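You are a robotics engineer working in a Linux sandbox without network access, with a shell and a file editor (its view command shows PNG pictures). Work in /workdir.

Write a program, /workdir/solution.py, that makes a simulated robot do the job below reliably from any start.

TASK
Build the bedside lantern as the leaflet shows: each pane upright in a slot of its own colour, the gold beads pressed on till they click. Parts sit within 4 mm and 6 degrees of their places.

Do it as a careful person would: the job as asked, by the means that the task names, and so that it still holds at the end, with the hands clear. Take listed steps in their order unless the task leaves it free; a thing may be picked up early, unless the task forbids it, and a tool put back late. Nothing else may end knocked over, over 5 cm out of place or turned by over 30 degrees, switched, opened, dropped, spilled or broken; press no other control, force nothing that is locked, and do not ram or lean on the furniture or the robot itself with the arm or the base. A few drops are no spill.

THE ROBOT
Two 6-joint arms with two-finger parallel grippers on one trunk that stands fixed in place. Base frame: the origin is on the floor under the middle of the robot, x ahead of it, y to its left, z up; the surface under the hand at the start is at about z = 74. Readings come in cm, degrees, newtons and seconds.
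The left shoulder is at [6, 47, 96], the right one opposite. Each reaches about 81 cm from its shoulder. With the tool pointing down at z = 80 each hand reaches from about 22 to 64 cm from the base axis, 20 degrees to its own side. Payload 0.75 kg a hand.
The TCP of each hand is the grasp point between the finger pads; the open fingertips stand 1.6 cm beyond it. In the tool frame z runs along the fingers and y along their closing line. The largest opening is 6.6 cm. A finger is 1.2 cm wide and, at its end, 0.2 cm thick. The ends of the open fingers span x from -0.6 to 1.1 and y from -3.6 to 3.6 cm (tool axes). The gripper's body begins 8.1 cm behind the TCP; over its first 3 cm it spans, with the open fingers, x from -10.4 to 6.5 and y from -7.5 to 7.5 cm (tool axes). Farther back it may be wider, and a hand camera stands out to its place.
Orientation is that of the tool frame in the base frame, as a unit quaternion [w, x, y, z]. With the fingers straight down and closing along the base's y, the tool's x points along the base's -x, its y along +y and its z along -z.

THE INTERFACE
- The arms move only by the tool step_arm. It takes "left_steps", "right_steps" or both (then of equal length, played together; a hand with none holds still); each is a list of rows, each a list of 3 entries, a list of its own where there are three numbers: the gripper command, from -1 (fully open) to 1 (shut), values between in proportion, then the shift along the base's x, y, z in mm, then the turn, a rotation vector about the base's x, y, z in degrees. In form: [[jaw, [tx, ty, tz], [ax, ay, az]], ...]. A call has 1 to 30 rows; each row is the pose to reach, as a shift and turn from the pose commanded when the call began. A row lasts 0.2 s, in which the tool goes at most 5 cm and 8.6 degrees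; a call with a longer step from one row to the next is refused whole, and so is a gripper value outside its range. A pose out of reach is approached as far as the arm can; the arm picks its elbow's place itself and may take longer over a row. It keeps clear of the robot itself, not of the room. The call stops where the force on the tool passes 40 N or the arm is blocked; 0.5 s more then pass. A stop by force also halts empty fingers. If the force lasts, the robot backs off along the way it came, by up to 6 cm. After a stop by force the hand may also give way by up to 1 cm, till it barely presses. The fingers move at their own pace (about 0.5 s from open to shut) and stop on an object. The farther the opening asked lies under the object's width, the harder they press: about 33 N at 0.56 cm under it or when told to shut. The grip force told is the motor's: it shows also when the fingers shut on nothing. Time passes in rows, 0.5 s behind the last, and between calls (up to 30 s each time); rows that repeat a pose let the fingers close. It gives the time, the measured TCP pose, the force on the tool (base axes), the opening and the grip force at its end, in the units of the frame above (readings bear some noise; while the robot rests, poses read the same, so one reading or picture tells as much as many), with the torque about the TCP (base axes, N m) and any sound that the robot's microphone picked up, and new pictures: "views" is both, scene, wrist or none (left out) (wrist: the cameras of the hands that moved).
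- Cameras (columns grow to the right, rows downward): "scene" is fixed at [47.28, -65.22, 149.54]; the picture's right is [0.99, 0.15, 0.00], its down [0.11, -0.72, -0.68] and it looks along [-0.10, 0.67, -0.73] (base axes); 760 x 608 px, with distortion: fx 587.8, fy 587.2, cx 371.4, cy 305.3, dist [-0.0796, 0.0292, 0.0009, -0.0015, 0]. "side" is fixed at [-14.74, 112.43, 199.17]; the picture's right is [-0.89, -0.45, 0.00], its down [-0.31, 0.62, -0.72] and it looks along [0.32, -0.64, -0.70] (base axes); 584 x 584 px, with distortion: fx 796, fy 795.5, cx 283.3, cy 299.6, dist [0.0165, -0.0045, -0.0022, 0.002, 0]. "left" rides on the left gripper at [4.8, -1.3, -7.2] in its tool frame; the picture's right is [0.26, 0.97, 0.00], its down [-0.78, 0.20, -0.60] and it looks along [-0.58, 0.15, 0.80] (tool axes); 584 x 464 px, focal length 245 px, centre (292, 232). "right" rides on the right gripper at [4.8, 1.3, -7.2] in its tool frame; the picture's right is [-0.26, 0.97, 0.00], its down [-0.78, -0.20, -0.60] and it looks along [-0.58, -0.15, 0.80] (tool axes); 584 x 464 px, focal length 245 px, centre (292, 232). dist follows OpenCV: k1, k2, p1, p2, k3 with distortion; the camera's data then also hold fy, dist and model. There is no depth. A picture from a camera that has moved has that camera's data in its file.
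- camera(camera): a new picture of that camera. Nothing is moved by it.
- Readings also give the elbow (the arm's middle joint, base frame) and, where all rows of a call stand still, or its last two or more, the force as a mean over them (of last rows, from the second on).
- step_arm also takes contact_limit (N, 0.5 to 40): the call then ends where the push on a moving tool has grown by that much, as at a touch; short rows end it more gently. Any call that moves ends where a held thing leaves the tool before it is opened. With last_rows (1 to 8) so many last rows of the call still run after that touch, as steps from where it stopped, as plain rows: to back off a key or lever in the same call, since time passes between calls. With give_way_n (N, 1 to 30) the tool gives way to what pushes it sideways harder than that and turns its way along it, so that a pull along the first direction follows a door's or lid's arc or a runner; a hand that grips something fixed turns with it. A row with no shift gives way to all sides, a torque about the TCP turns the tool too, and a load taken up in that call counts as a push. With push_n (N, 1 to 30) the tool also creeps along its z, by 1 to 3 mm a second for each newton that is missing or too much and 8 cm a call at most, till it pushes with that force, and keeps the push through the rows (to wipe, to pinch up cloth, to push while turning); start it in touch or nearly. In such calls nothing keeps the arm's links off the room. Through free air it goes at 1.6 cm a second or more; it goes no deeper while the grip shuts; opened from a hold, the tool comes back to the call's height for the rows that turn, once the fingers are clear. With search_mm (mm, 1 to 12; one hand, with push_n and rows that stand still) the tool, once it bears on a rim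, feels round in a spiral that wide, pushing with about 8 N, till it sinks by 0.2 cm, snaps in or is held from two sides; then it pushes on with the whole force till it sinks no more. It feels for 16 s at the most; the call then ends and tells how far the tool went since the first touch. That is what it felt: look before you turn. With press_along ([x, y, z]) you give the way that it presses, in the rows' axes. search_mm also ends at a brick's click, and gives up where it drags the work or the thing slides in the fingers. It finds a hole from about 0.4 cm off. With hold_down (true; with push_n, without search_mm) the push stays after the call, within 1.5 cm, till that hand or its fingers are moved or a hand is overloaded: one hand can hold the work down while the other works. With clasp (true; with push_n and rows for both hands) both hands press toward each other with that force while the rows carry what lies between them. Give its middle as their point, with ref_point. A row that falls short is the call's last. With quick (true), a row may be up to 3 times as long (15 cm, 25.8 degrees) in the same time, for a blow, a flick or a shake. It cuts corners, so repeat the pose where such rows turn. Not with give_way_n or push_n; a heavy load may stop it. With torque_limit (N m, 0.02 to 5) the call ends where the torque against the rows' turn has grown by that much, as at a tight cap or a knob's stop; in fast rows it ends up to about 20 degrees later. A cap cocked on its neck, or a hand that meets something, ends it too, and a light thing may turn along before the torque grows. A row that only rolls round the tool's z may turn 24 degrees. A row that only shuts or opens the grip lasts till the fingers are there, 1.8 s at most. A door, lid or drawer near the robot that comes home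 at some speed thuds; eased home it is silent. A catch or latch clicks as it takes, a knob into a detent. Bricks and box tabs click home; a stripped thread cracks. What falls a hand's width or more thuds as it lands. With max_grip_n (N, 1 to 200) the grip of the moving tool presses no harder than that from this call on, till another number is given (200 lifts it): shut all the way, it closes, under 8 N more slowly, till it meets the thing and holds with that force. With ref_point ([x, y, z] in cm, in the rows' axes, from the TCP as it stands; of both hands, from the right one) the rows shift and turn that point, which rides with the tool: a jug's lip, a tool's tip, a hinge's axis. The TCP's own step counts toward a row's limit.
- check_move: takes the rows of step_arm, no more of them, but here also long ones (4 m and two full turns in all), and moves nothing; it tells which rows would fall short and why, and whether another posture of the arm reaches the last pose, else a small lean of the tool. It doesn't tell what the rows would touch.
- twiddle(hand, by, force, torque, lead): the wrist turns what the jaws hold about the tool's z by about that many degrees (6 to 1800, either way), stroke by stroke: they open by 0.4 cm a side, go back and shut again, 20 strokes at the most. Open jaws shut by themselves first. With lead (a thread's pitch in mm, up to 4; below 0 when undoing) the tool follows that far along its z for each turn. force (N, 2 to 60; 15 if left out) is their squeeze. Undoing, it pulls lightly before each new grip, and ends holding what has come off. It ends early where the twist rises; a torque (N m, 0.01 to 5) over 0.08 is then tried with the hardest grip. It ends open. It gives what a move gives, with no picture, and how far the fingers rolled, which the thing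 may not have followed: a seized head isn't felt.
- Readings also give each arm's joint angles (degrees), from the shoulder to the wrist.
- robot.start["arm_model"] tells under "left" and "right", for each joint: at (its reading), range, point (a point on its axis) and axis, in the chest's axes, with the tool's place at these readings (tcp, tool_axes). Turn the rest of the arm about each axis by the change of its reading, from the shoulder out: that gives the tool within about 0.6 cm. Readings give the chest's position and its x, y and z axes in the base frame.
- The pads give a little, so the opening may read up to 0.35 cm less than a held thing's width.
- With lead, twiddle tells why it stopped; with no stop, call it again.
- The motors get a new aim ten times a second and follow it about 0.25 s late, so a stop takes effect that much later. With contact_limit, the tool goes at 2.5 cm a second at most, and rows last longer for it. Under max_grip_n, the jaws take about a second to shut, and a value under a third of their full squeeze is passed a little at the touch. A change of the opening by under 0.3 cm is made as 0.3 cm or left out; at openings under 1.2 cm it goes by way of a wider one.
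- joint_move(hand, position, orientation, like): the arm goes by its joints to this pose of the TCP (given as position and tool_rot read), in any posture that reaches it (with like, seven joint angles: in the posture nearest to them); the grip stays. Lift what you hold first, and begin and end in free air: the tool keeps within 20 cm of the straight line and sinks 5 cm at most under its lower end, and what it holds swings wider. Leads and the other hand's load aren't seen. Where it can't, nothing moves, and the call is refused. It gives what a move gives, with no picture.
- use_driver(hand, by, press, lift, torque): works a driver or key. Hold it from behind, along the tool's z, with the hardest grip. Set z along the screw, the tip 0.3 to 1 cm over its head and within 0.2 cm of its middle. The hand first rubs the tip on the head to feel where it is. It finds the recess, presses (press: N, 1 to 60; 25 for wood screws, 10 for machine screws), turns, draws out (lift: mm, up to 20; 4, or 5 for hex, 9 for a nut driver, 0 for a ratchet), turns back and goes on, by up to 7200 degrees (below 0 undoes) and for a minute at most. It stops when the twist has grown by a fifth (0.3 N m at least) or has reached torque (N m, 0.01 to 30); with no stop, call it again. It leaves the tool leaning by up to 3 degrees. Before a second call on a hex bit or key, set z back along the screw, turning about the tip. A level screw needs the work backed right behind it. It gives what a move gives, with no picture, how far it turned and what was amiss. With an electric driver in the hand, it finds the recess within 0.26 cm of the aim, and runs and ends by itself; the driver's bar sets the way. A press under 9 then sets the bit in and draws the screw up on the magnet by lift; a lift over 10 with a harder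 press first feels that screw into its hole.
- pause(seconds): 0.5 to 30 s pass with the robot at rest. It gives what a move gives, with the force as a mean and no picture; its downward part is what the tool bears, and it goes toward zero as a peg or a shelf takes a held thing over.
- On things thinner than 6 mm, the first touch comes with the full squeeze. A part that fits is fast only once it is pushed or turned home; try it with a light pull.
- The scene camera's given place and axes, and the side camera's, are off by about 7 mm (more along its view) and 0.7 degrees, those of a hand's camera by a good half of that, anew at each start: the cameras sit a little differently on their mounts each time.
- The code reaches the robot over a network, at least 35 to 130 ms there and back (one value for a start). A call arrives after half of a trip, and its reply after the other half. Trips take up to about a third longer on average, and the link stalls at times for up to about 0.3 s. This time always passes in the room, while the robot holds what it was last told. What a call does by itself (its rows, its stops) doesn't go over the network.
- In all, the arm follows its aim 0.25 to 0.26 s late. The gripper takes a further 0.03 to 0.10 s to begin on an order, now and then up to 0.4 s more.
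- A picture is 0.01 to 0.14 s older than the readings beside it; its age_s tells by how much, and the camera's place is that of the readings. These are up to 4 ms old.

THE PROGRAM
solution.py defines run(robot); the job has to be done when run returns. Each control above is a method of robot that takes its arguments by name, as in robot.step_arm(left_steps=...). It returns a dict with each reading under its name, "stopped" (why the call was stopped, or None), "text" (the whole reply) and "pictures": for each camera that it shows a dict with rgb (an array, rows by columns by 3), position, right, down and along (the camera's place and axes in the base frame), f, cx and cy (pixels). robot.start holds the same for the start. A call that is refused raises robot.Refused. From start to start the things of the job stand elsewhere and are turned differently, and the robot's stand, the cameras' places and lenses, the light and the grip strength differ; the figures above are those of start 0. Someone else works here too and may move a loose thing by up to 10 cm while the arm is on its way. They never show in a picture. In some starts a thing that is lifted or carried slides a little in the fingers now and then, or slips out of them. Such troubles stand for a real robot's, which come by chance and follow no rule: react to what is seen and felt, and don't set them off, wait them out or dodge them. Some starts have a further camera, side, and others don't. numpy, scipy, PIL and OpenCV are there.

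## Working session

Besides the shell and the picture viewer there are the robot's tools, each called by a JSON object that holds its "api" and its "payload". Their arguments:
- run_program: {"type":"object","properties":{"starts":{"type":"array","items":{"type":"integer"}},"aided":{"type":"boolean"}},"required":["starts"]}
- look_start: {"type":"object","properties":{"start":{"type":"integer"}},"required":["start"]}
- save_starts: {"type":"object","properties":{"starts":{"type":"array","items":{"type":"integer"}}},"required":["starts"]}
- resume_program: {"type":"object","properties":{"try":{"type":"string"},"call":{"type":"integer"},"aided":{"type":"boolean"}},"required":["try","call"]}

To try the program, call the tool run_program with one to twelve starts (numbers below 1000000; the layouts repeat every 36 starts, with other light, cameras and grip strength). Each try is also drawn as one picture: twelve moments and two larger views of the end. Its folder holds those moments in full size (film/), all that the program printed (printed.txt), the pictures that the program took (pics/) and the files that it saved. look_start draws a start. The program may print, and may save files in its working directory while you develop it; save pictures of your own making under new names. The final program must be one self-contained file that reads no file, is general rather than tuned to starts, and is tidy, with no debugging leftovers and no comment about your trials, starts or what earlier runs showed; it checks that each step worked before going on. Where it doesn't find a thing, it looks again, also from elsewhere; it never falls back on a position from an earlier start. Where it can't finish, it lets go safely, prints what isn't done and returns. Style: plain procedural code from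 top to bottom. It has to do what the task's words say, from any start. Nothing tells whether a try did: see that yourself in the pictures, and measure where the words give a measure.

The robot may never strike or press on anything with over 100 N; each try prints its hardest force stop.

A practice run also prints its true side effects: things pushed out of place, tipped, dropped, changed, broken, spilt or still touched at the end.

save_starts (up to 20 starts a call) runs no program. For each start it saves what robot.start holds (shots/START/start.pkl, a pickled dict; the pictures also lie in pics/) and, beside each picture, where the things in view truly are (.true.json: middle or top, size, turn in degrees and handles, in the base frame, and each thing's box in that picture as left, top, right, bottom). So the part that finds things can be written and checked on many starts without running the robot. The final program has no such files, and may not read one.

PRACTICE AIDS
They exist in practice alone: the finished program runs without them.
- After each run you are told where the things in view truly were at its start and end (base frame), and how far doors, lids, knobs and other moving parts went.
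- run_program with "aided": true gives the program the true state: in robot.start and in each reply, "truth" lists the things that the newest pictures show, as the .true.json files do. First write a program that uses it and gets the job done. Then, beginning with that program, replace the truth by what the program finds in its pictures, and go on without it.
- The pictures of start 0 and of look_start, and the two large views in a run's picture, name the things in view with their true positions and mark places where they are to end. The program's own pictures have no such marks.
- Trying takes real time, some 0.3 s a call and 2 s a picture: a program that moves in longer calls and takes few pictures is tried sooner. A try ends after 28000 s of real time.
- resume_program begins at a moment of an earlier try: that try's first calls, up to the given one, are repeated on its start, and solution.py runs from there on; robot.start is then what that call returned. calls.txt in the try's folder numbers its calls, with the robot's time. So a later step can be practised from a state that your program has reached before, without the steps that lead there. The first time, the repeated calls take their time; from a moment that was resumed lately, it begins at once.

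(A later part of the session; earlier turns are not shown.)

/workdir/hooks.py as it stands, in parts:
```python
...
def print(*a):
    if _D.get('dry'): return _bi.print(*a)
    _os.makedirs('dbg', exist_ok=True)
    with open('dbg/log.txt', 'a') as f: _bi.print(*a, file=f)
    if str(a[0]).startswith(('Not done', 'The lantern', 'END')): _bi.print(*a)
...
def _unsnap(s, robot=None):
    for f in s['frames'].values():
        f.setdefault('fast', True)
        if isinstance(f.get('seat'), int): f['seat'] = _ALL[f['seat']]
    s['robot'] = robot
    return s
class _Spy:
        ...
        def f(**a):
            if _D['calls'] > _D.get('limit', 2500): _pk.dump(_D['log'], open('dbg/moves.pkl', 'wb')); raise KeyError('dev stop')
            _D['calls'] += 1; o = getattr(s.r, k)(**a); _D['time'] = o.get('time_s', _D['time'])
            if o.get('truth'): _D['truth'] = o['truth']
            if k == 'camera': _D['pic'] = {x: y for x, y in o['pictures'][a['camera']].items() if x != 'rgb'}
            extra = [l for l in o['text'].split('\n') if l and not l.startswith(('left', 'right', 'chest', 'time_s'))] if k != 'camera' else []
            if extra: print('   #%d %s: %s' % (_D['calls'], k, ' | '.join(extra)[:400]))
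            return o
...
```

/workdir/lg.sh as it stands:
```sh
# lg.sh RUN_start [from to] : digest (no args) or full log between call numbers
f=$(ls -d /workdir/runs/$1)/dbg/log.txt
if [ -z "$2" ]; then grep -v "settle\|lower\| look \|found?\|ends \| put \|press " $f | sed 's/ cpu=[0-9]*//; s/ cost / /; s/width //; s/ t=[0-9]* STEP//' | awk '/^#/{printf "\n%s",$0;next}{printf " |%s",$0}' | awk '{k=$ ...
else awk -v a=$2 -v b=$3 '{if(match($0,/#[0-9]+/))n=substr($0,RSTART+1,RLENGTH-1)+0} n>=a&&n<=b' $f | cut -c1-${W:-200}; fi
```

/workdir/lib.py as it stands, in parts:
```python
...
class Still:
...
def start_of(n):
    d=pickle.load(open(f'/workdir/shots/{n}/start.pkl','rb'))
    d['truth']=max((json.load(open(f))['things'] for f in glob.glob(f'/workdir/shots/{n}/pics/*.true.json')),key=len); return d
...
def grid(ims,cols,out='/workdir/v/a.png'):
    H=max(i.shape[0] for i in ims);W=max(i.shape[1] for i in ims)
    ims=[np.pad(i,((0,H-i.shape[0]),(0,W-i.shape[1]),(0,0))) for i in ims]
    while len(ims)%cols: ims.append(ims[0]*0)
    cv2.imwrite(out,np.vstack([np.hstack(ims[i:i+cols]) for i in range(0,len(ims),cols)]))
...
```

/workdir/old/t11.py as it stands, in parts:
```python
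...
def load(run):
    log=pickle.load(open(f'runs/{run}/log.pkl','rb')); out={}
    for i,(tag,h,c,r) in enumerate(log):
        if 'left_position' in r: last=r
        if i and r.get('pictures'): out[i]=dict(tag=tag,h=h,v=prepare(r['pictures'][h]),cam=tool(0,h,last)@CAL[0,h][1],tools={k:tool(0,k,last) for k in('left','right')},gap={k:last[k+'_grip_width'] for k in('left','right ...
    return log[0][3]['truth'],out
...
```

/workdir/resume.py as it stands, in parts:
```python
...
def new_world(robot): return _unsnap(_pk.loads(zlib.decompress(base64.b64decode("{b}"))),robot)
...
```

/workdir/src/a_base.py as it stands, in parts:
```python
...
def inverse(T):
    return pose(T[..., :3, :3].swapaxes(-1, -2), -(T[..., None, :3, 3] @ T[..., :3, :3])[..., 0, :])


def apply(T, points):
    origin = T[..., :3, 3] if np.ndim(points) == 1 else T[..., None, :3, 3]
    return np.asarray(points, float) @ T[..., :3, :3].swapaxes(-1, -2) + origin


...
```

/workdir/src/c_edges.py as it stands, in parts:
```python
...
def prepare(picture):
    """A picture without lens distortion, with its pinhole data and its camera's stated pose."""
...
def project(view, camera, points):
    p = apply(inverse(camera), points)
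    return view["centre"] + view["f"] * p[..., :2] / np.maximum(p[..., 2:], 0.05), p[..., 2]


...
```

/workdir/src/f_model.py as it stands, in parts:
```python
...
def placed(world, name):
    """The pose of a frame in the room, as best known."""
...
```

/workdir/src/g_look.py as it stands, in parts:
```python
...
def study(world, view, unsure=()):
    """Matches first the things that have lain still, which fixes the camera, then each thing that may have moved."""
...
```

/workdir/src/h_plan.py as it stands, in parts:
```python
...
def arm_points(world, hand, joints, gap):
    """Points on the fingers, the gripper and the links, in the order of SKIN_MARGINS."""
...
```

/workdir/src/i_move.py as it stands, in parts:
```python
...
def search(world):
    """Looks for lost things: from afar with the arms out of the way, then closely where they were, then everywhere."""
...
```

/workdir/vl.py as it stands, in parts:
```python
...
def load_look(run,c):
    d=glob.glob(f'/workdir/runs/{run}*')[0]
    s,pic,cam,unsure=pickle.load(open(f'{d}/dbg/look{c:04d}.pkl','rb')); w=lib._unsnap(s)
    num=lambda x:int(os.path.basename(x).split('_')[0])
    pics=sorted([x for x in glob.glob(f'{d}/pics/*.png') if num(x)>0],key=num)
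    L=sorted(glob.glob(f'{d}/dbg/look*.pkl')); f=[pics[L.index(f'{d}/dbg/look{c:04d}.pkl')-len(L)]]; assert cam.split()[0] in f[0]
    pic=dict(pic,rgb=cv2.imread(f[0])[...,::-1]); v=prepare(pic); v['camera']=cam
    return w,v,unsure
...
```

View /workdir/runs/017_start20/film.png

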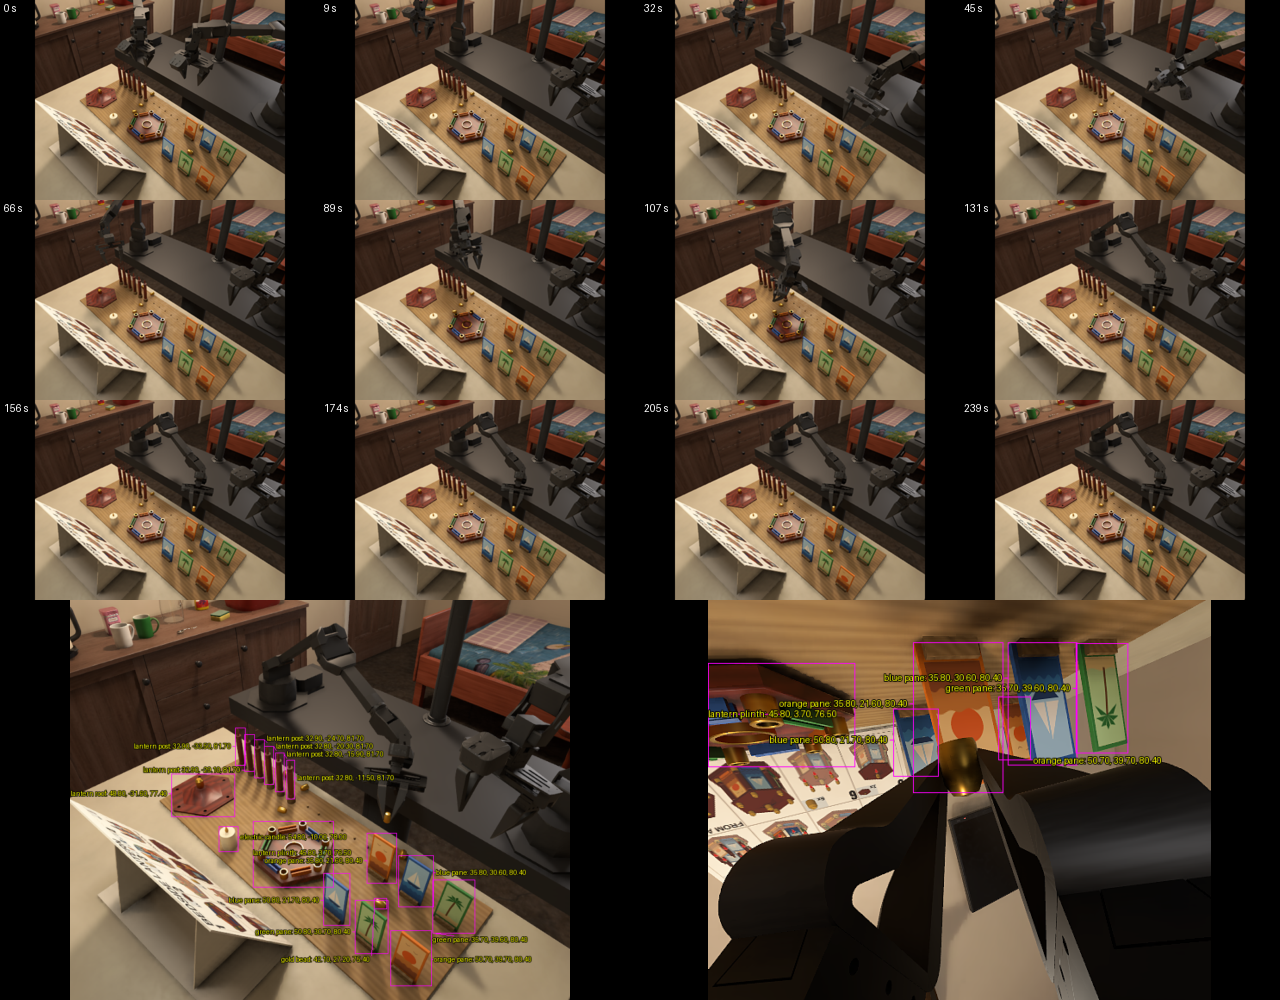

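```bash
cd /workdir && cat > /tmp/d.py <<'EOF'
import sys,os; sys.path.insert(0,'/workdir'); os.chdir('/workdir')
from lib import *
for h,q in (('right',(69,22,120,-58,54,-45)),('right',(84,55,63,-77,45,106))):
    w=new_world(Still(start_of(0))); P=arm_points(w,h,np.array(q,float),3.0)
    for z in (82,84,86,88,90,92): 
        m=P[P[:,2]<z]; print(z, m[m[:,0].argmin()] if len(m) else '',end=' ')
    print()
ims=[]
for n,c in ((0,'side'),(0,'scene'),(20,'side'),(20,'scene')):
    d=start_of(n)
    if c not in d['pictures']: continue
    v=prepare(d['pictures'][c]); im=np.clip(255*(v['rgb']/255)**.6,0,255).astype(np.uint8)[...,::-1].copy()
    for x,z,col in ((18,83.3,(0,0,255)),(22,83.3,(0,255,0)),(18,79,(255,0,0))):
        p=project(v,v['stated'],np.array([[x,y,z] for y in range(-60,61,10)]))[0]
        for a in p: cv2.circle(im,tuple(a.astype(int)),2,col,-1)
    p=project(v,v['stated'],np.array([[x,0,z] for x in (-10,0) for z in range(84,130,8)]))[0]
    for a in p: cv2.circle(im,tuple(a.astype(int)),2,(0,255,255),-1)
    ims.append(im)
grid(ims,2)
EOF
python3 /tmp/d.py
```

```text
82  84 [ 15.18 -14.68  83.77] 86 [ 14.03 -14.29  85.05] 88 [ 13.08 -13.96  86.11] 90 [ 13.08 -13.96  86.11] 92 [  3.49 -43.77  91.91] 
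82  84 [16.76 13.85 82.73] 86 [14.76 12.57 84.  ] 88 [14.76 12.57 84.  ] 90 [12.52 11.1  89.87] 92 [  2.47 -47.08  91.41] 
```

View /workdir/v/a.png

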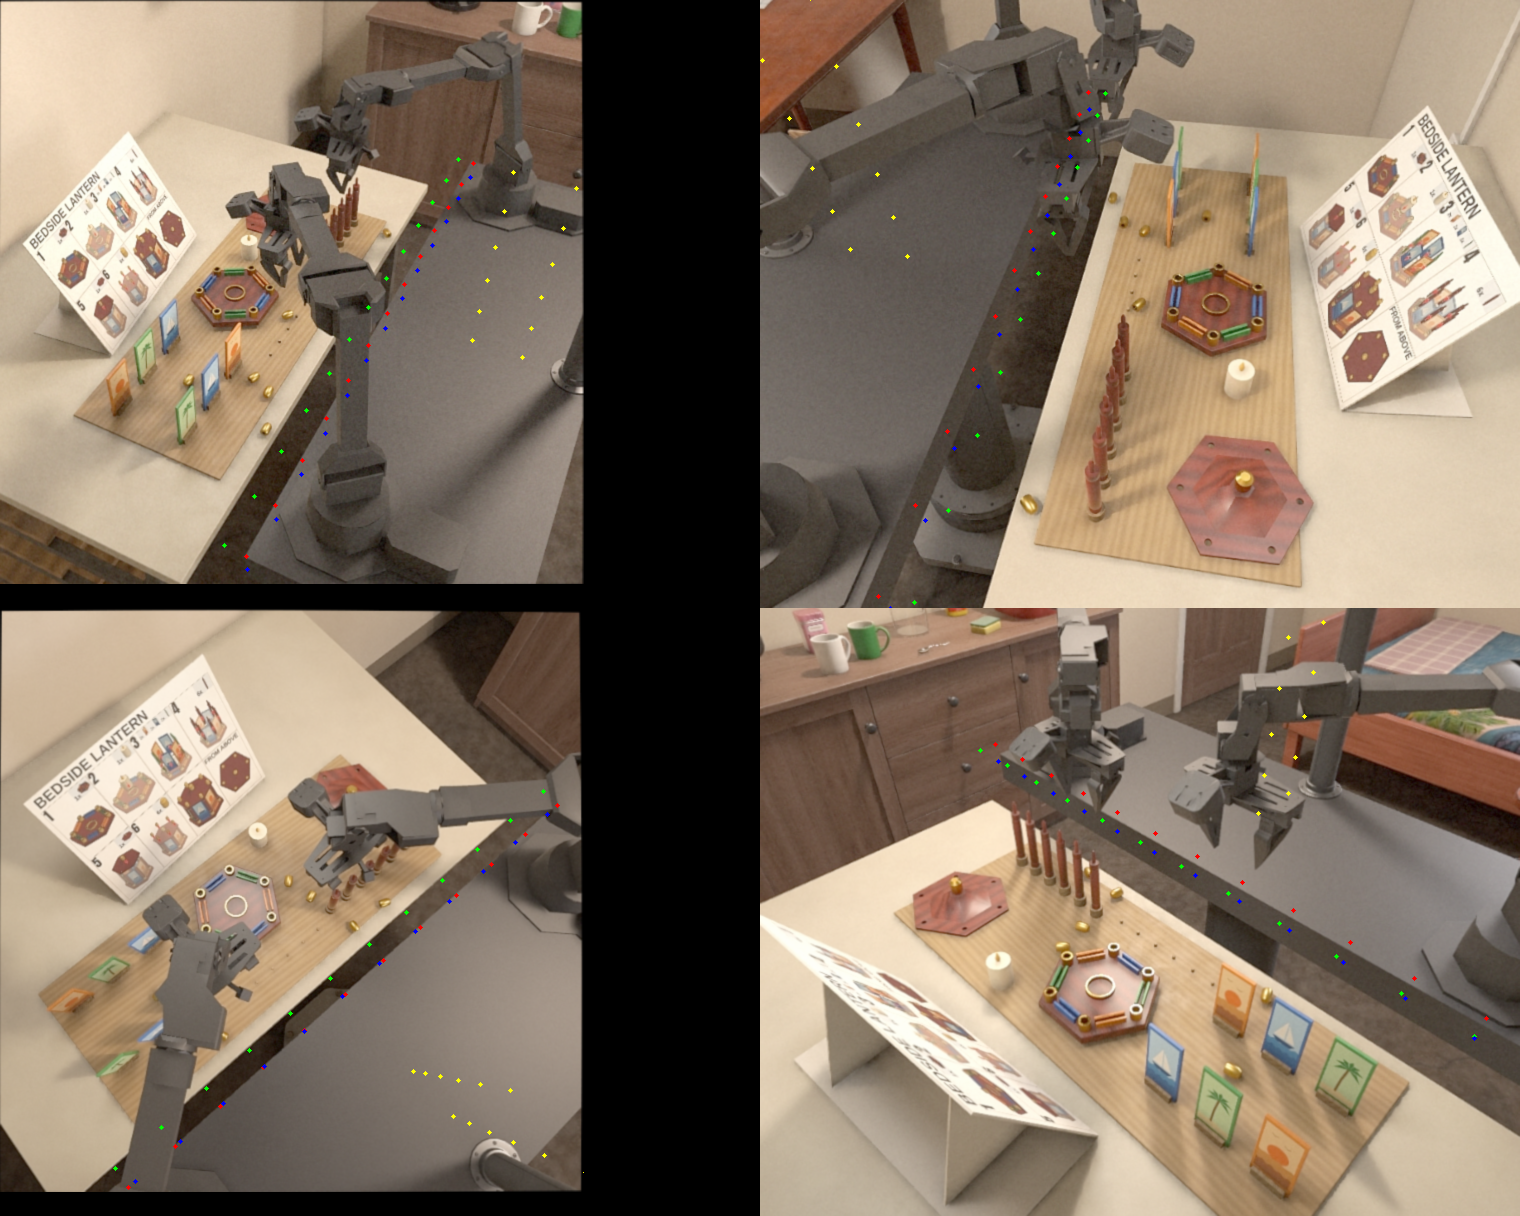

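```bash
cd /workdir && for s in 4 9 14 18; do echo "=== $s"; N=22 W=250 sh lg.sh 017_start$s | head -24; done
```

```text
=== 4
  (x1)
#44 candle ring | rescue bead 4 later 3.0 now 0.2 way 5.9 | plan bead 4 5.93 right 1.75 tilt 68 -> spare[-18.  14.   0.] |Trouble: the straight way is out of reach.
#57 candle ring
#70 candle ring | plan candle 0.09 right 3.79 tilt 30 -> ring |The candle met the rim; aiming again. |The candle met the rim; aiming again. |The candle met the rim; aiming again. |The candle met the rim; aiming again. |The candle met the rim; aiming 
#114 candle ring |The candle met the rim; aiming again. |The candle met the rim; aiming again. |The candle met the rim; aiming again. |The candle met the rim; aiming again. |The candle met the rim; aiming again. |The candle met the rim; aiming again.
  (x59)
#2426 candle ring |The candle met the rim; aiming again. |The candle met the rim; aiming again. |The candle met the rim; aiming again. |The candle met the rim; aiming again. |The candle met the rim; aiming again.
#2477 blue pane slot0 | rescue bead 5 later inf now 0.5 way 7.9 | plan bead 5 7.92 right 2.37 tilt -117 -> spare[-16.  14.   1.]
=== 9
  (x1)
#44 candle ring | plan candle 0.11 right 3.79 tilt 30 -> ring
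#70 blue pane slot0 | plan pane 1 2.75 left 5.63 tilt -60 -> slot0
#102 green pane slot5 | plan pane 4 2.14 left 5.63 tilt 45 -> slot5
  (x1)
#165 green pane slot5 | plan pane 2 0.10 right 0.52 tilt 30 -> slot5
#196 orange pane slot4 | plan pane 0 0.54 right 0.52 tilt 45 -> slot4
#228 orange pane slot1 | plan pane 5 0.21 left 0.52 tilt 30 -> slot1
#259 blue pane slot3 | plan pane 3 0.19 left 0.52 tilt 30 -> slot3
#289 post socket0 | plan post 0 0.11 left 0.67 tilt 45 -> socket0
#318 post socket1 | plan post 1 0.55 right 0.67 tilt 45 -> socket1
  (x4)
#462 roof top | plan roof 0.18 right 2.17 tilt 30 -> top
#490 bead pin5 | plan bead 5 0.63 right 1.75 tilt 45 -> pin5 |   #494 joint_move: stops so far: 1 | stopped (right hand): the arm was blocked (hand on the robot's body); the commanded pose is now the measured one |   #495 step_arm: stops so far: 1 | 
#503 bead pin5 |   #504 step_arm: stops so far: 1 |   #505 joint_move: stops so far: 1 |Trouble: row 1 steps farther than a row can; nothing moved.
#506 bead pin5 |Trouble: row 1 steps farther than a row can; nothing moved.
  (x51)
#558 bead pin5 |Trouble: row 1 steps farther than a row can; nothing moved. |Trouble: row 1 steps farther than a row can; nothing moved. |Not done: bead, bead, bead, bead, bead, bead. |END t=711 calls=560
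=== 14
  (x1)
#43 candle ring | plan candle 0.09 right 3.79 tilt 30 -> ring
#69 blue pane slot0 | plan pane 1 0.97 left 0.52 tilt 45 -> slot0
#102 green pane slot5 | plan pane 4 3.29 left 0.52 tilt 15 -> slot3
#133 green pane slot5 | plan pane 4 0.18 right 0.52 tilt 30 -> slot5 |Trouble: row 1 steps farther than a row can; nothing moved.
  (x65)
#267 green pane slot5 | plan pane 4 0.18 right 0.52 tilt 30 -> slot5 |Trouble: row 1 steps farther than a row can; nothing moved. |Not done: orange pane, green pane, blue pane, orange pane, green pane, post, post, post, post, post, post, roof, bead, 
=== 18
  (x1)
#43 candle ring | plan candle 0.11 right 3.79 tilt 15 -> ring
#72 blue pane slot0 | plan pane 3 1.36 left 5.63 tilt 45 -> slot0
#105 green pane slot5 | plan pane 4 1.59 left 5.63 tilt 45 -> slot5
#135 orange pane slot4 | plan pane 5 0.55 left 0.52 tilt 45 -> slot4
  (x1)
#193 blue pane slot3 | plan pane 1 0.34 left 0.52 tilt 30 -> slot3
#225 green pane slot2 | plan pane 2 0.44 left 5.63 tilt 15 -> slot2
#234 green pane slot2
  (x61)
#234 green pane slot2 |Not done: green pane, post, post, post, post, post, post, roof, bead, bead, bead, bead, bead, bead. |END t=381 calls=238
```

```bash
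cd /workdir && sh lg.sh 017_start9 259 292; grep -n "LOW pane 3" runs/017_start9/dbg/log.txt | cut -c1-150 | head -12; for s in 1 9 14 18; do grep " put " runs/017_start$s/dbg/log.txt | grep pane | cut -c1-70; echo; done
```

```text
  #259 look left  n9 mean 0.70
 put pane 5 [ 0.01  0.03  0.    0.12 -4.1  -0.02] plinth [ 0.   -0.02 -0.01  0.03  0.02  0.03]
#259 t=388 cpu=21 STEP blue pane slot3
 plan pane 3 cost 0.19 left width 0.52 tilt 30 -> slot3
    ends bead 5 left  [ 0.69 43.    0.67 31.  ] 18.2
  #263 look left  n12 mean 0.67
    ends bead 5 left  [ 0.65 48.    0.58 34.  ] 20.5
  #265 look left  n10 mean 0.67
    settle [-0.02 -0.25 -0.07]
    settle [ 0.07 -0.07  0.21]
    ends bead 5 left  [ 0.71 42.    0.67 30.  ] 21.6
  #269 look left  n11 mean 0.62 pane 3 0.72/141 d[ 0.03 -0.35 -0.01] sd 0.16 LOW post 0 0.17/28
  #274 look left  n17 mean 0.69 pane 3 0.68/145 d[-0.07 -0.05 -0.47] sd 0.11
  #275 look right n10 mean 0.66 pane 3 0.76/227 d[-0.03  0.38 -0.09] sd 0.03
    settle [ 0.02 -0.07  0.02]
  #278 look right n9 mean 0.65 pane 3 0.72/224 d[-0.05  0.03  0.02] sd 0.05
  #279 look left  n15 mean 0.68 pane 3 0.60/141 d[ 0.05  0.01 -0.01] sd 0.03
    settle [ 0.03 -0.11  0.02]
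   #280 lower 1.63 miss [0.04 0.04 0.02] F [-0.3  1.1  2.8]
   #281 lower 1.05 miss [0.07 0.06 0.13] F [ 0.5 -0.1  2. ]
   #282 lower 0.48 miss [ 0.02 -0.   -0.  ] F [ 0.1 -0.4  2.1]
   #283 lower -0.10 miss [ 0.   -0.07  0.11] F [ 0.5 -0.3  3.8]
  #288 look right n9 mean 0.64
  #289 look left  n16 mean 0.71
 put pane 3 [-0.   -0.07  0.04  0.03  0.04  0.37] plinth [ 0.02 -0.    0.    0.03  0.04 -0.03]
#289 t=428 cpu=23 STEP post socket0
 plan post 0 cost 0.11 left width 0.67 tilt 45 -> socket0
361:  #461 look left  n16 mean 0.56 LOW pane 3 0.20/177 LOW pane 4 0.33/72
362:  #462 look right n18 mean 0.49 LOW pane 3 0.13/123 LOW pane 0 0.20/138 LOW plinth 0.36/101 LOW candle 0.17/60 LOW post 5 0.24/78
371:  #475 look left  n11 mean 0.43 roof 0.48/180 d[ 0.02  0.09 -0.02] sd 0.05 LOW post 1 0.36/61 LOW pane 3 0.13/103 LOW candle 0.17/30
373:  #478 look left  n11 mean 0.44 roof 0.50/183 d[-0.    0.02 -0.  ] sd 0.05 LOW post 1 0.36/54 LOW pane 3 0.18/95
381:  #489 look left  n11 mean 0.55 LOW post 1 0.33/39 LOW pane 3 0.13/31 LOW post 3 0.28/25
 put pane 3 [-0.02 -0.04  0.02  0.08 -1.18  0.2 ] plinth [-0.02 -0.   
 put pane 4 [-0.02  0.02  0.03 -0.01  4.84 -0.01] plinth [-0.01  0.01 
 put pane 2 [-0.01  0.04  0.02 -0.14  1.01  0.14] plinth [-0.04 -0.02 
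 put pane 2 [-0.01 -0.03 -0.02  0.04 -0.86 -0.33] plinth [-0.01  0.01 
 put pane 5 [ 0.01 -0.01 -0.02  0.2   4.49  0.02] plinth [-0.05 -0.04 
 put pane 0 [-0.01 -0.02 -0.02 -0.02  1.02 -0.07] plinth [-0.03 -0.05 
 put pane 1 [-0.    0.03  0.01 -0.18 -4.3   0.08] plinth [-0.04 -0.03 

 put pane 1 [-0.01 -0.03  0.01  0.17  0.81 -0.03] plinth [-0.02 -0.06 
 put pane 4 [ 0.02  0.05  0.05 -0.04  2.22 -0.08] plinth [-0.02 -0.   
 put pane 2 [-0.    0.01  0.04 -0.29  0.69  0.28] plinth [-0.02 -0.04 
 put pane 2 [ 0.01  0.01  0.02 -0.13 -4.16 -0.12] plinth [-0.02 -0.01 
 put pane 0 [-0.   -0.06  0.03  0.19 -3.88  0.23] plinth [-0.04 -0.01 
 put pane 5 [ 0.01  0.03  0.    0.12 -4.1  -0.02] plinth [ 0.   -0.02 
 put pane 3 [-0.   -0.07  0.04  0.03  0.04  0.37] plinth [ 0.02 -0.   

 put pane 1 [ 0.02 -0.03  0.04  0.06  1.36 -0.09] plinth [-0.03  0.01 
 put pane 4 [ 0.02  0.01  0.05  0.04 -4.86 -0.4 ] plinth [-0.02 -0.   

 put pane 3 [-0.   -0.02  0.02  0.04 -0.12  0.02] plinth [-0.05 -0.06 
 put pane 4 [ 0.02  0.02  0.01 -0.22 -4.97 -0.02] plinth [-0.05 -0.08 
 put pane 5 [ 0.   -0.01  0.01 -0.   -4.54  0.27] plinth [-0.06 -0.07 
 put pane 0 [-0.03 -0.07  0.02  0.04  0.51 -0.1 ] plinth [-0.05 -0.08 
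 put pane 1 [-0.02 -0.05 -0.    0.09  0.98  0.12] plinth [-0.08 -0.05 
Trouble: there is nowhere to put the green pane.
Trouble: there is nowhere to put the green pane.
Trouble: there is nowhere to put the green pane.
Trouble: there is nowhere to put the green pane.
Trouble: there is nowhere to put the green pane.
Trouble: there is nowhere to put the green pane.
Trouble: there is nowhere to put the green pane.
Trouble: there is nowhere to put the green pane.
Trouble: there is nowhere to put the green pane.
Trouble: there is nowhere to put the green pane.
Trouble: there is nowhere to put the green pane.
Trouble: there is nowhere to put the green pane.
Trouble: there is nowhere to put the green pane.
Trouble: there is nowhere to put the green pane.
Trouble: there is nowhere to put the green pane.
Trouble: there is nowhere to put the green pane.
Trouble: there is nowhere to put the green pane.
Trouble: there is nowhere to put the green pane.
Trouble: there is nowhere to put the green pane.
Trouble: there is nowhere to put the green pane.
Trouble: there is nowhere to put the green pane.
Trouble: there is nowhere to put the green pane.
Trouble: there is nowhere to put the green pane.
Trouble: there is nowhere to put the green pane.
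Trouble: there is nowhere to put the green pane.
Trouble: there is nowhere to put the green pane.
Trouble: there is nowhere to put the green pane.
Trouble: there is nowhere to put the green pane.
Trouble: there is nowhere to put the green pane.
Trouble: there is nowhere to put the green pane.
Trouble: there is nowhere to put the green pane.
Trouble: there is nowhere to put the green pane.
Trouble: there is nowhere to put the green pane.
Trouble: there is nowhere to put the green pane.
Trouble: there is nowhere to put the green pane.
Trouble: there is nowhere to put the green pane.
Trouble: there is nowhere to put the green pane.
Trouble: there is nowhere to put the green pane.
Trouble: there is nowhere to put the green pane.
Trouble: there is nowhere to put the green pane.
Trouble: there is nowhere to put the green pane.
Trouble: there is nowhere to put the green pane.
Trouble: there is nowhere to put the green pane.
Trouble: there is nowhere to put the green pane.
Trouble: there is nowhere to put the green pane.
Trouble: there is nowhere to put the green pane.
Trouble: there is nowhere to put the green pane.
Trouble: there is nowhere to put the green pane.
Trouble: there is nowhere to put the green pane.
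Trouble: there is nowhere to put the green pane.
Trouble: there is nowhere to put the green pane.
Trouble: there is nowhere to put the green pane.
Trouble: there is nowhere to put the green pane.
Trouble: there is nowhere to put the green pane.
Trouble: there is nowhere to put the green pane.
Trouble: there is nowhere to put the green pane.
Trouble: there is nowhere to put the green pane.
Trouble: there is nowhere to put the green pane.
Trouble: there is nowhere to put the green pane.
Trouble: there is nowhere to put the green pane.
Trouble: there is nowhere to put the green pane.
Trouble: there is nowhere to put the green pane.
Trouble: there is nowhere to put the green pane.
Trouble: there is nowhere to put the green pane.
```

```bash
cd /workdir && cat > m7.py <<'EOF'
# pane releases: hand offset from the slot plane at each stage
from vl import *
import re
np.set_printoptions(precision=2)
for run in sys.argv[1:]:
    d=f'runs/{run}'; L=pickle.load(open(d+'/dbg/moves.pkl','rb')); T=open(d+'/dbg/log.txt').read().split('\n')
    for i,l in enumerate(T):
        m=re.match(r' put (pane \d) \[(.*?)\]',l)
        if not m: continue
        lean=float(m[2].split()[4]); low=[int(re.search(r'#(\d+)',x)[1]) for x in T[:i] if ' lower ' in x][-1]
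        c=min(int(f[-8:-4]) for f in glob.glob(d+'/dbg/look*.pkl') if int(f[-8:-4])>low)
        w=lib._unsnap(pickle.load(open(d+f'/dbg/look{c:04d}.pkl','rb'))[0]); S=placed(w,m[1])
        c0=max(int(f[-8:-4]) for f in glob.glob(d+'/dbg/look*.pkl') if int(f[-8:-4])<low)
        w0=lib._unsnap(pickle.load(open(d+f'/dbg/look{c0:04d}.pkl','rb'))[0]); h=w0['frames'][m[1]]['parent']; G=inverse(placed(w0,h))@placed(w0,m[1]); o=''
        for cc,hh,cmd,q,F,gap,_ in L:
            if low<=cc<c and hh==h:
                w0[h]['joints']=q; P=inverse(S)@placed(w0,h)@G
                o+=' | g%.2f top %.2f foot %.2f z %.2f'%(gap,apply(P,(0,0,10.3))[0],P[0,3],P[2,3]) if cc in(low,low+1,low+4) else ''
        print('%s #%d w%.1f lean %5.1f'%(m[1],low,w0[h]['grip']['width'],lean),o)
EOF
python3 m7.py 017_start1 017_start9 017_start14 017_start18
```

```text
pane 3 #126 w5.6 lean  -1.2  | g5.60 top -0.01 foot -0.06 z 0.08 | g6.02 top -0.16 foot -0.20 z -0.27 | g6.61 top -0.24 foot -0.26 z 3.67
pane 4 #154 w5.6 lean   4.8  | g5.60 top -0.01 foot -0.05 z 0.04 | g6.02 top -0.11 foot -0.17 z -0.19 | g6.61 top -0.13 foot -0.09 z 3.69
pane 2 #186 w0.5 lean   1.0  | g0.39 top -0.05 foot -0.01 z -0.00 | g0.98 top -0.05 foot -0.03 z -0.15 | g2.30 top -0.02 foot 0.03 z 11.45
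pane 2 #217 w0.5 lean  -0.9  | g0.39 top 0.01 foot -0.00 z -0.01 | g0.98 top -0.02 foot -0.02 z -0.07 | g2.30 top -0.12 foot -0.15 z 11.55
pane 5 #251 w0.5 lean   4.5  | g0.39 top -0.04 foot -0.03 z 0.02 | g0.98 top -0.08 foot -0.06 z -0.11 | g2.30 top 0.08 foot 0.11 z 11.71
pane 0 #283 w0.5 lean   1.0  | g0.39 top 0.04 foot 0.07 z 0.03 | g0.98 top 0.04 foot 0.06 z -0.19 | g2.30 top -0.06 foot -0.12 z 11.51
pane 1 #314 w0.5 lean  -4.3  | g0.39 top -0.04 foot -0.02 z 0.04 | g0.98 top 0.01 foot 0.05 z -0.02 | g2.30 top -0.01 foot 0.03 z 11.76
pane 1 #96 w5.6 lean   0.8  | g5.62 top -0.02 foot -0.05 z 0.03 | g6.02 top -0.01 foot -0.01 z 0.07 | g6.59 top -0.03 foot -0.04 z 4.06
pane 4 #127 w5.6 lean   2.2  | g5.62 top 0.05 foot 0.05 z 0.02 | g6.02 top 0.01 foot 0.01 z -0.08 | g6.59 top 0.04 foot 0.02 z 3.90
pane 2 #159 w5.6 lean   0.7  | g5.62 top 0.03 foot -0.04 z 0.03 | g6.02 top 0.03 foot -0.02 z -0.17 | g6.59 top -0.04 foot -0.11 z 11.56
pane 2 #190 w0.5 lean  -4.2  | g0.38 top 0.02 foot 0.04 z 0.03 | g0.97 top 0.08 foot 0.12 z 0.04 | g2.27 top 0.06 foot 0.07 z 11.83
pane 0 #222 w0.5 lean  -3.9  | g0.38 top 0.01 foot 0.03 z 0.05 | g0.97 top -0.12 foot -0.18 z -0.12 | g2.27 top 0.00 foot 0.03 z 11.53
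pane 5 #253 w0.5 lean  -4.1  | g0.38 top -0.06 foot -0.07 z 0.01 | g0.97 top 0.04 foot 0.07 z -0.15 | g2.27 top -0.04 foot -0.07 z 11.32
pane 3 #283 w0.5 lean   0.0  | g0.38 top -0.06 foot -0.03 z 0.01 | g0.97 top -0.12 foot -0.14 z -0.16 | g2.27 top -0.03 foot -0.05 z 11.56
pane 1 #96 w0.5 lean   1.4  | g0.39 top 0.07 foot 0.07 z 0.00 | g0.97 top 0.04 foot 0.02 z -0.13 | g2.37 top 0.18 foot 0.18 z 3.38
pane 4 #127 w0.5 lean  -4.9  | g0.39 top 0.12 foot 0.16 z 0.04 | g0.97 top 0.06 foot 0.07 z -0.22 | g2.26 top 0.11 foot 0.16 z 3.48
pane 3 #99 w5.6 lean  -0.1  | g5.59 top -0.02 foot -0.04 z 0.01 | g5.99 top -0.02 foot -0.01 z 0.02 | g6.59 top -0.01 foot 0.00 z 3.92
pane 4 #129 w5.6 lean  -5.0  | g5.59 top 0.01 foot 0.02 z 0.03 | g5.99 top -0.11 foot -0.16 z -0.47 | g6.59 top -0.04 foot -0.10 z 11.37
pane 5 #159 w0.5 lean  -4.5  | g0.38 top -0.02 foot -0.02 z 0.03 | g0.97 top 0.13 foot 0.16 z -0.20 | g2.35 top 0.08 foot 0.12 z 11.42
pane 0 #187 w0.5 lean   0.5  | g0.38 top -0.01 foot -0.01 z 0.01 | g0.97 top 0.01 foot 0.06 z -0.18 | g2.35 top -0.15 foot -0.17 z 11.33
pane 1 #219 w0.5 lean   1.0  | g0.38 top -0.00 foot 0.02 z -0.01 | g0.97 top -0.02 foot -0.02 z -0.09 | g2.35 top 0.17 foot 0.25 z 11.39
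```

```bash
cd /workdir && cat > vz.py <<'EOF'
# vz.py RUN CALL thing x y z [half px] ... : zoomed raw crop round a point of a thing
from vl import *
a=sys.argv[1:]; ims=[]
while a:
    run,c,name,x,y,z,R=a[:7]; a=a[7:]; R=int(R)
    w,v,u=load_look(run,int(c)); study(w,v,u); p=project(v,placed(w,v['camera']),apply(placed(w,name),np.array([x,y,z],float)))[0]
    im=cv2.getRectSubPix(np.clip(255*(v['rgb']/255)**.7,0,255).astype(np.uint8),(2*R,2*R),tuple(map(float,p)))[...,::-1]
    im=cv2.resize(im,(480,480),interpolation=cv2.INTER_CUBIC); ims.append(im[::-1,::-1] if v['camera'][0] in 'lr' else im)
grid(ims,min(3,len(ims)))
EOF
python3 vz.py 017_start9 278 "pane 3" 0 0 0 45 017_start9 288 "pane 3" 0 0 1 45 017_start9 279 "pane 3" 0 0 0 45 017_start9 247 "pane 5" 0 0 0 45 017_start9 258 "pane 5" 0 0 1 45 017_start9 461 "pane 3" 0 0 5 150
```

```text
Traceback (most recent call last):
  File "/workdir/vz.py", line 6, in <module>
    w,v,u=load_look(run,int(c)); study(w,v,u); p=project(v,placed(w,v['camera']),apply(placed(w,name),np.array([x,y,z],float)))[0]
          ~~~~~~~~~^^^^^^^^^^^^
  File "/workdir/vl.py", line 7, in load_look
    s,pic,cam,unsure=pickle.load(open(f'{d}/dbg/look{c:04d}.pkl','rb')); w=lib._unsnap(s)
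                                 ~~~~^^^^^^^^^^^^^^^^^^^^^^^^^^^^^^^^^
FileNotFoundError: [Errno 2] No such file or directory: '/workdir/runs/017_start9/dbg/look0247.pkl'
```

View /workdir/v/a.png

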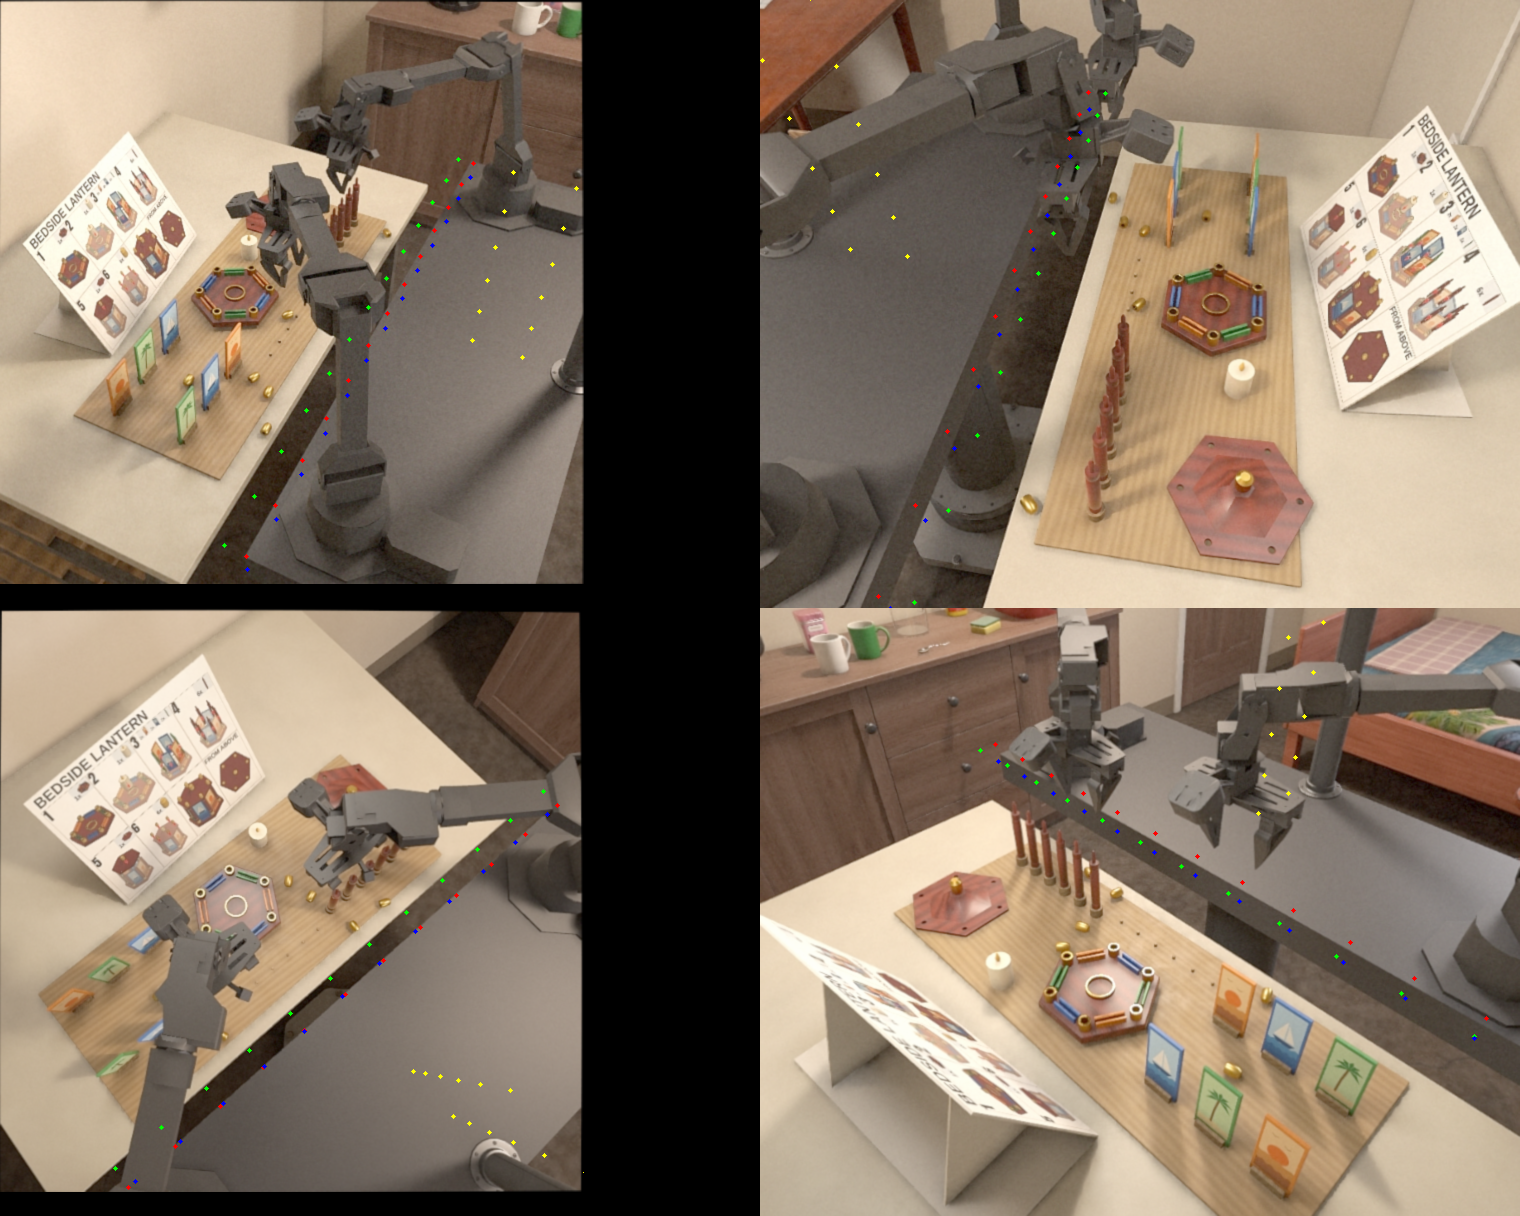

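```bash
cd /workdir && python3 vz.py 017_start9 278 "pane 3" 0 0 0 45 017_start9 288 "pane 3" 0 0 1 45 017_start9 279 "pane 3" 0 0 0 45 017_start9 258 "pane 5" 0 0 1 45 017_start9 461 "pane 3" 0 0 5 150  017_start9 462 "pane 3" 0 0 5 150 && sh lg.sh 017_start9 432 462
```

```text
  #432 look left  n15 mean 0.67
  #433 look right n14 mean 0.62 LOW post 2 0.33/78
 put post 2 [ 0.01  0.03 -0.02  0.22  0.5  -0.  ] plinth [-0.01 -0.03 -0.02 -0.14  0.06  0.04]
#433 t=610 cpu=32 STEP post socket3
 plan post 5 cost 0.11 right width 0.67 tilt 15 -> socket3
  #437 look right n9 mean 0.42 LOW post 2 0.27/49
  #439 look right n7 mean 0.44 LOW plinth 0.37/71 LOW post 2 0.03/29
    settle [0.06 0.03 0.05]
  #442 look right n10 mean 0.59 post 5 0.45/126 d[ 0.04  0.03 -0.02] sd 0.07
  #447 look right n17 mean 0.62 post 5 0.47/133 d[-0.07 -0.11  0.01] sd 0.07
  #448 look left  n16 mean 0.70 post 5 0.81/101 d[ 0.01  0.03 -0.02] sd 0.04
    settle [0.01 0.06 0.02]
  #451 look left  n15 mean 0.68 post 5 0.65/68 d[ 0.02  0.02 -0.01] sd 0.06
  #452 look right n16 mean 0.61 post 5 0.61/132 d[ 0.   -0.01 -0.  ] sd 0.03 LOW plinth 0.35/74
    settle [-0.01  0.05  0.02]
   #453 lower 1.63 miss [-0.   -0.11 -0.04] F [-1.2  0.1  1.4]
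   #454 lower 1.05 miss [ 0.04 -0.05  0.05] F [-0.5  0.1  1.8]
   #455 lower 0.48 miss [ 0.01 -0.04 -0.05] F [-0.8  1.   2.1]
   #456 lower -0.10 miss [0.16 0.33 0.12] F [3.2 3.2 8.6]
  #461 look left  n16 mean 0.56 LOW pane 3 0.20/177 LOW pane 4 0.33/72
  #462 look right n18 mean 0.49 LOW pane 3 0.13/123 LOW pane 0 0.20/138 LOW plinth 0.36/101 LOW candle 0.17/60 LOW post 5 0.24/78
 put post 5 [-0.    0.   -0.01 -0.03 -0.23  0.  ] plinth [-0.11 -0.35 -0.02 -0.19  0.04 -0.55]
#462 t=651 cpu=34 STEP roof top
 plan roof cost 0.18 right width 2.17 tilt 30 -> top
```

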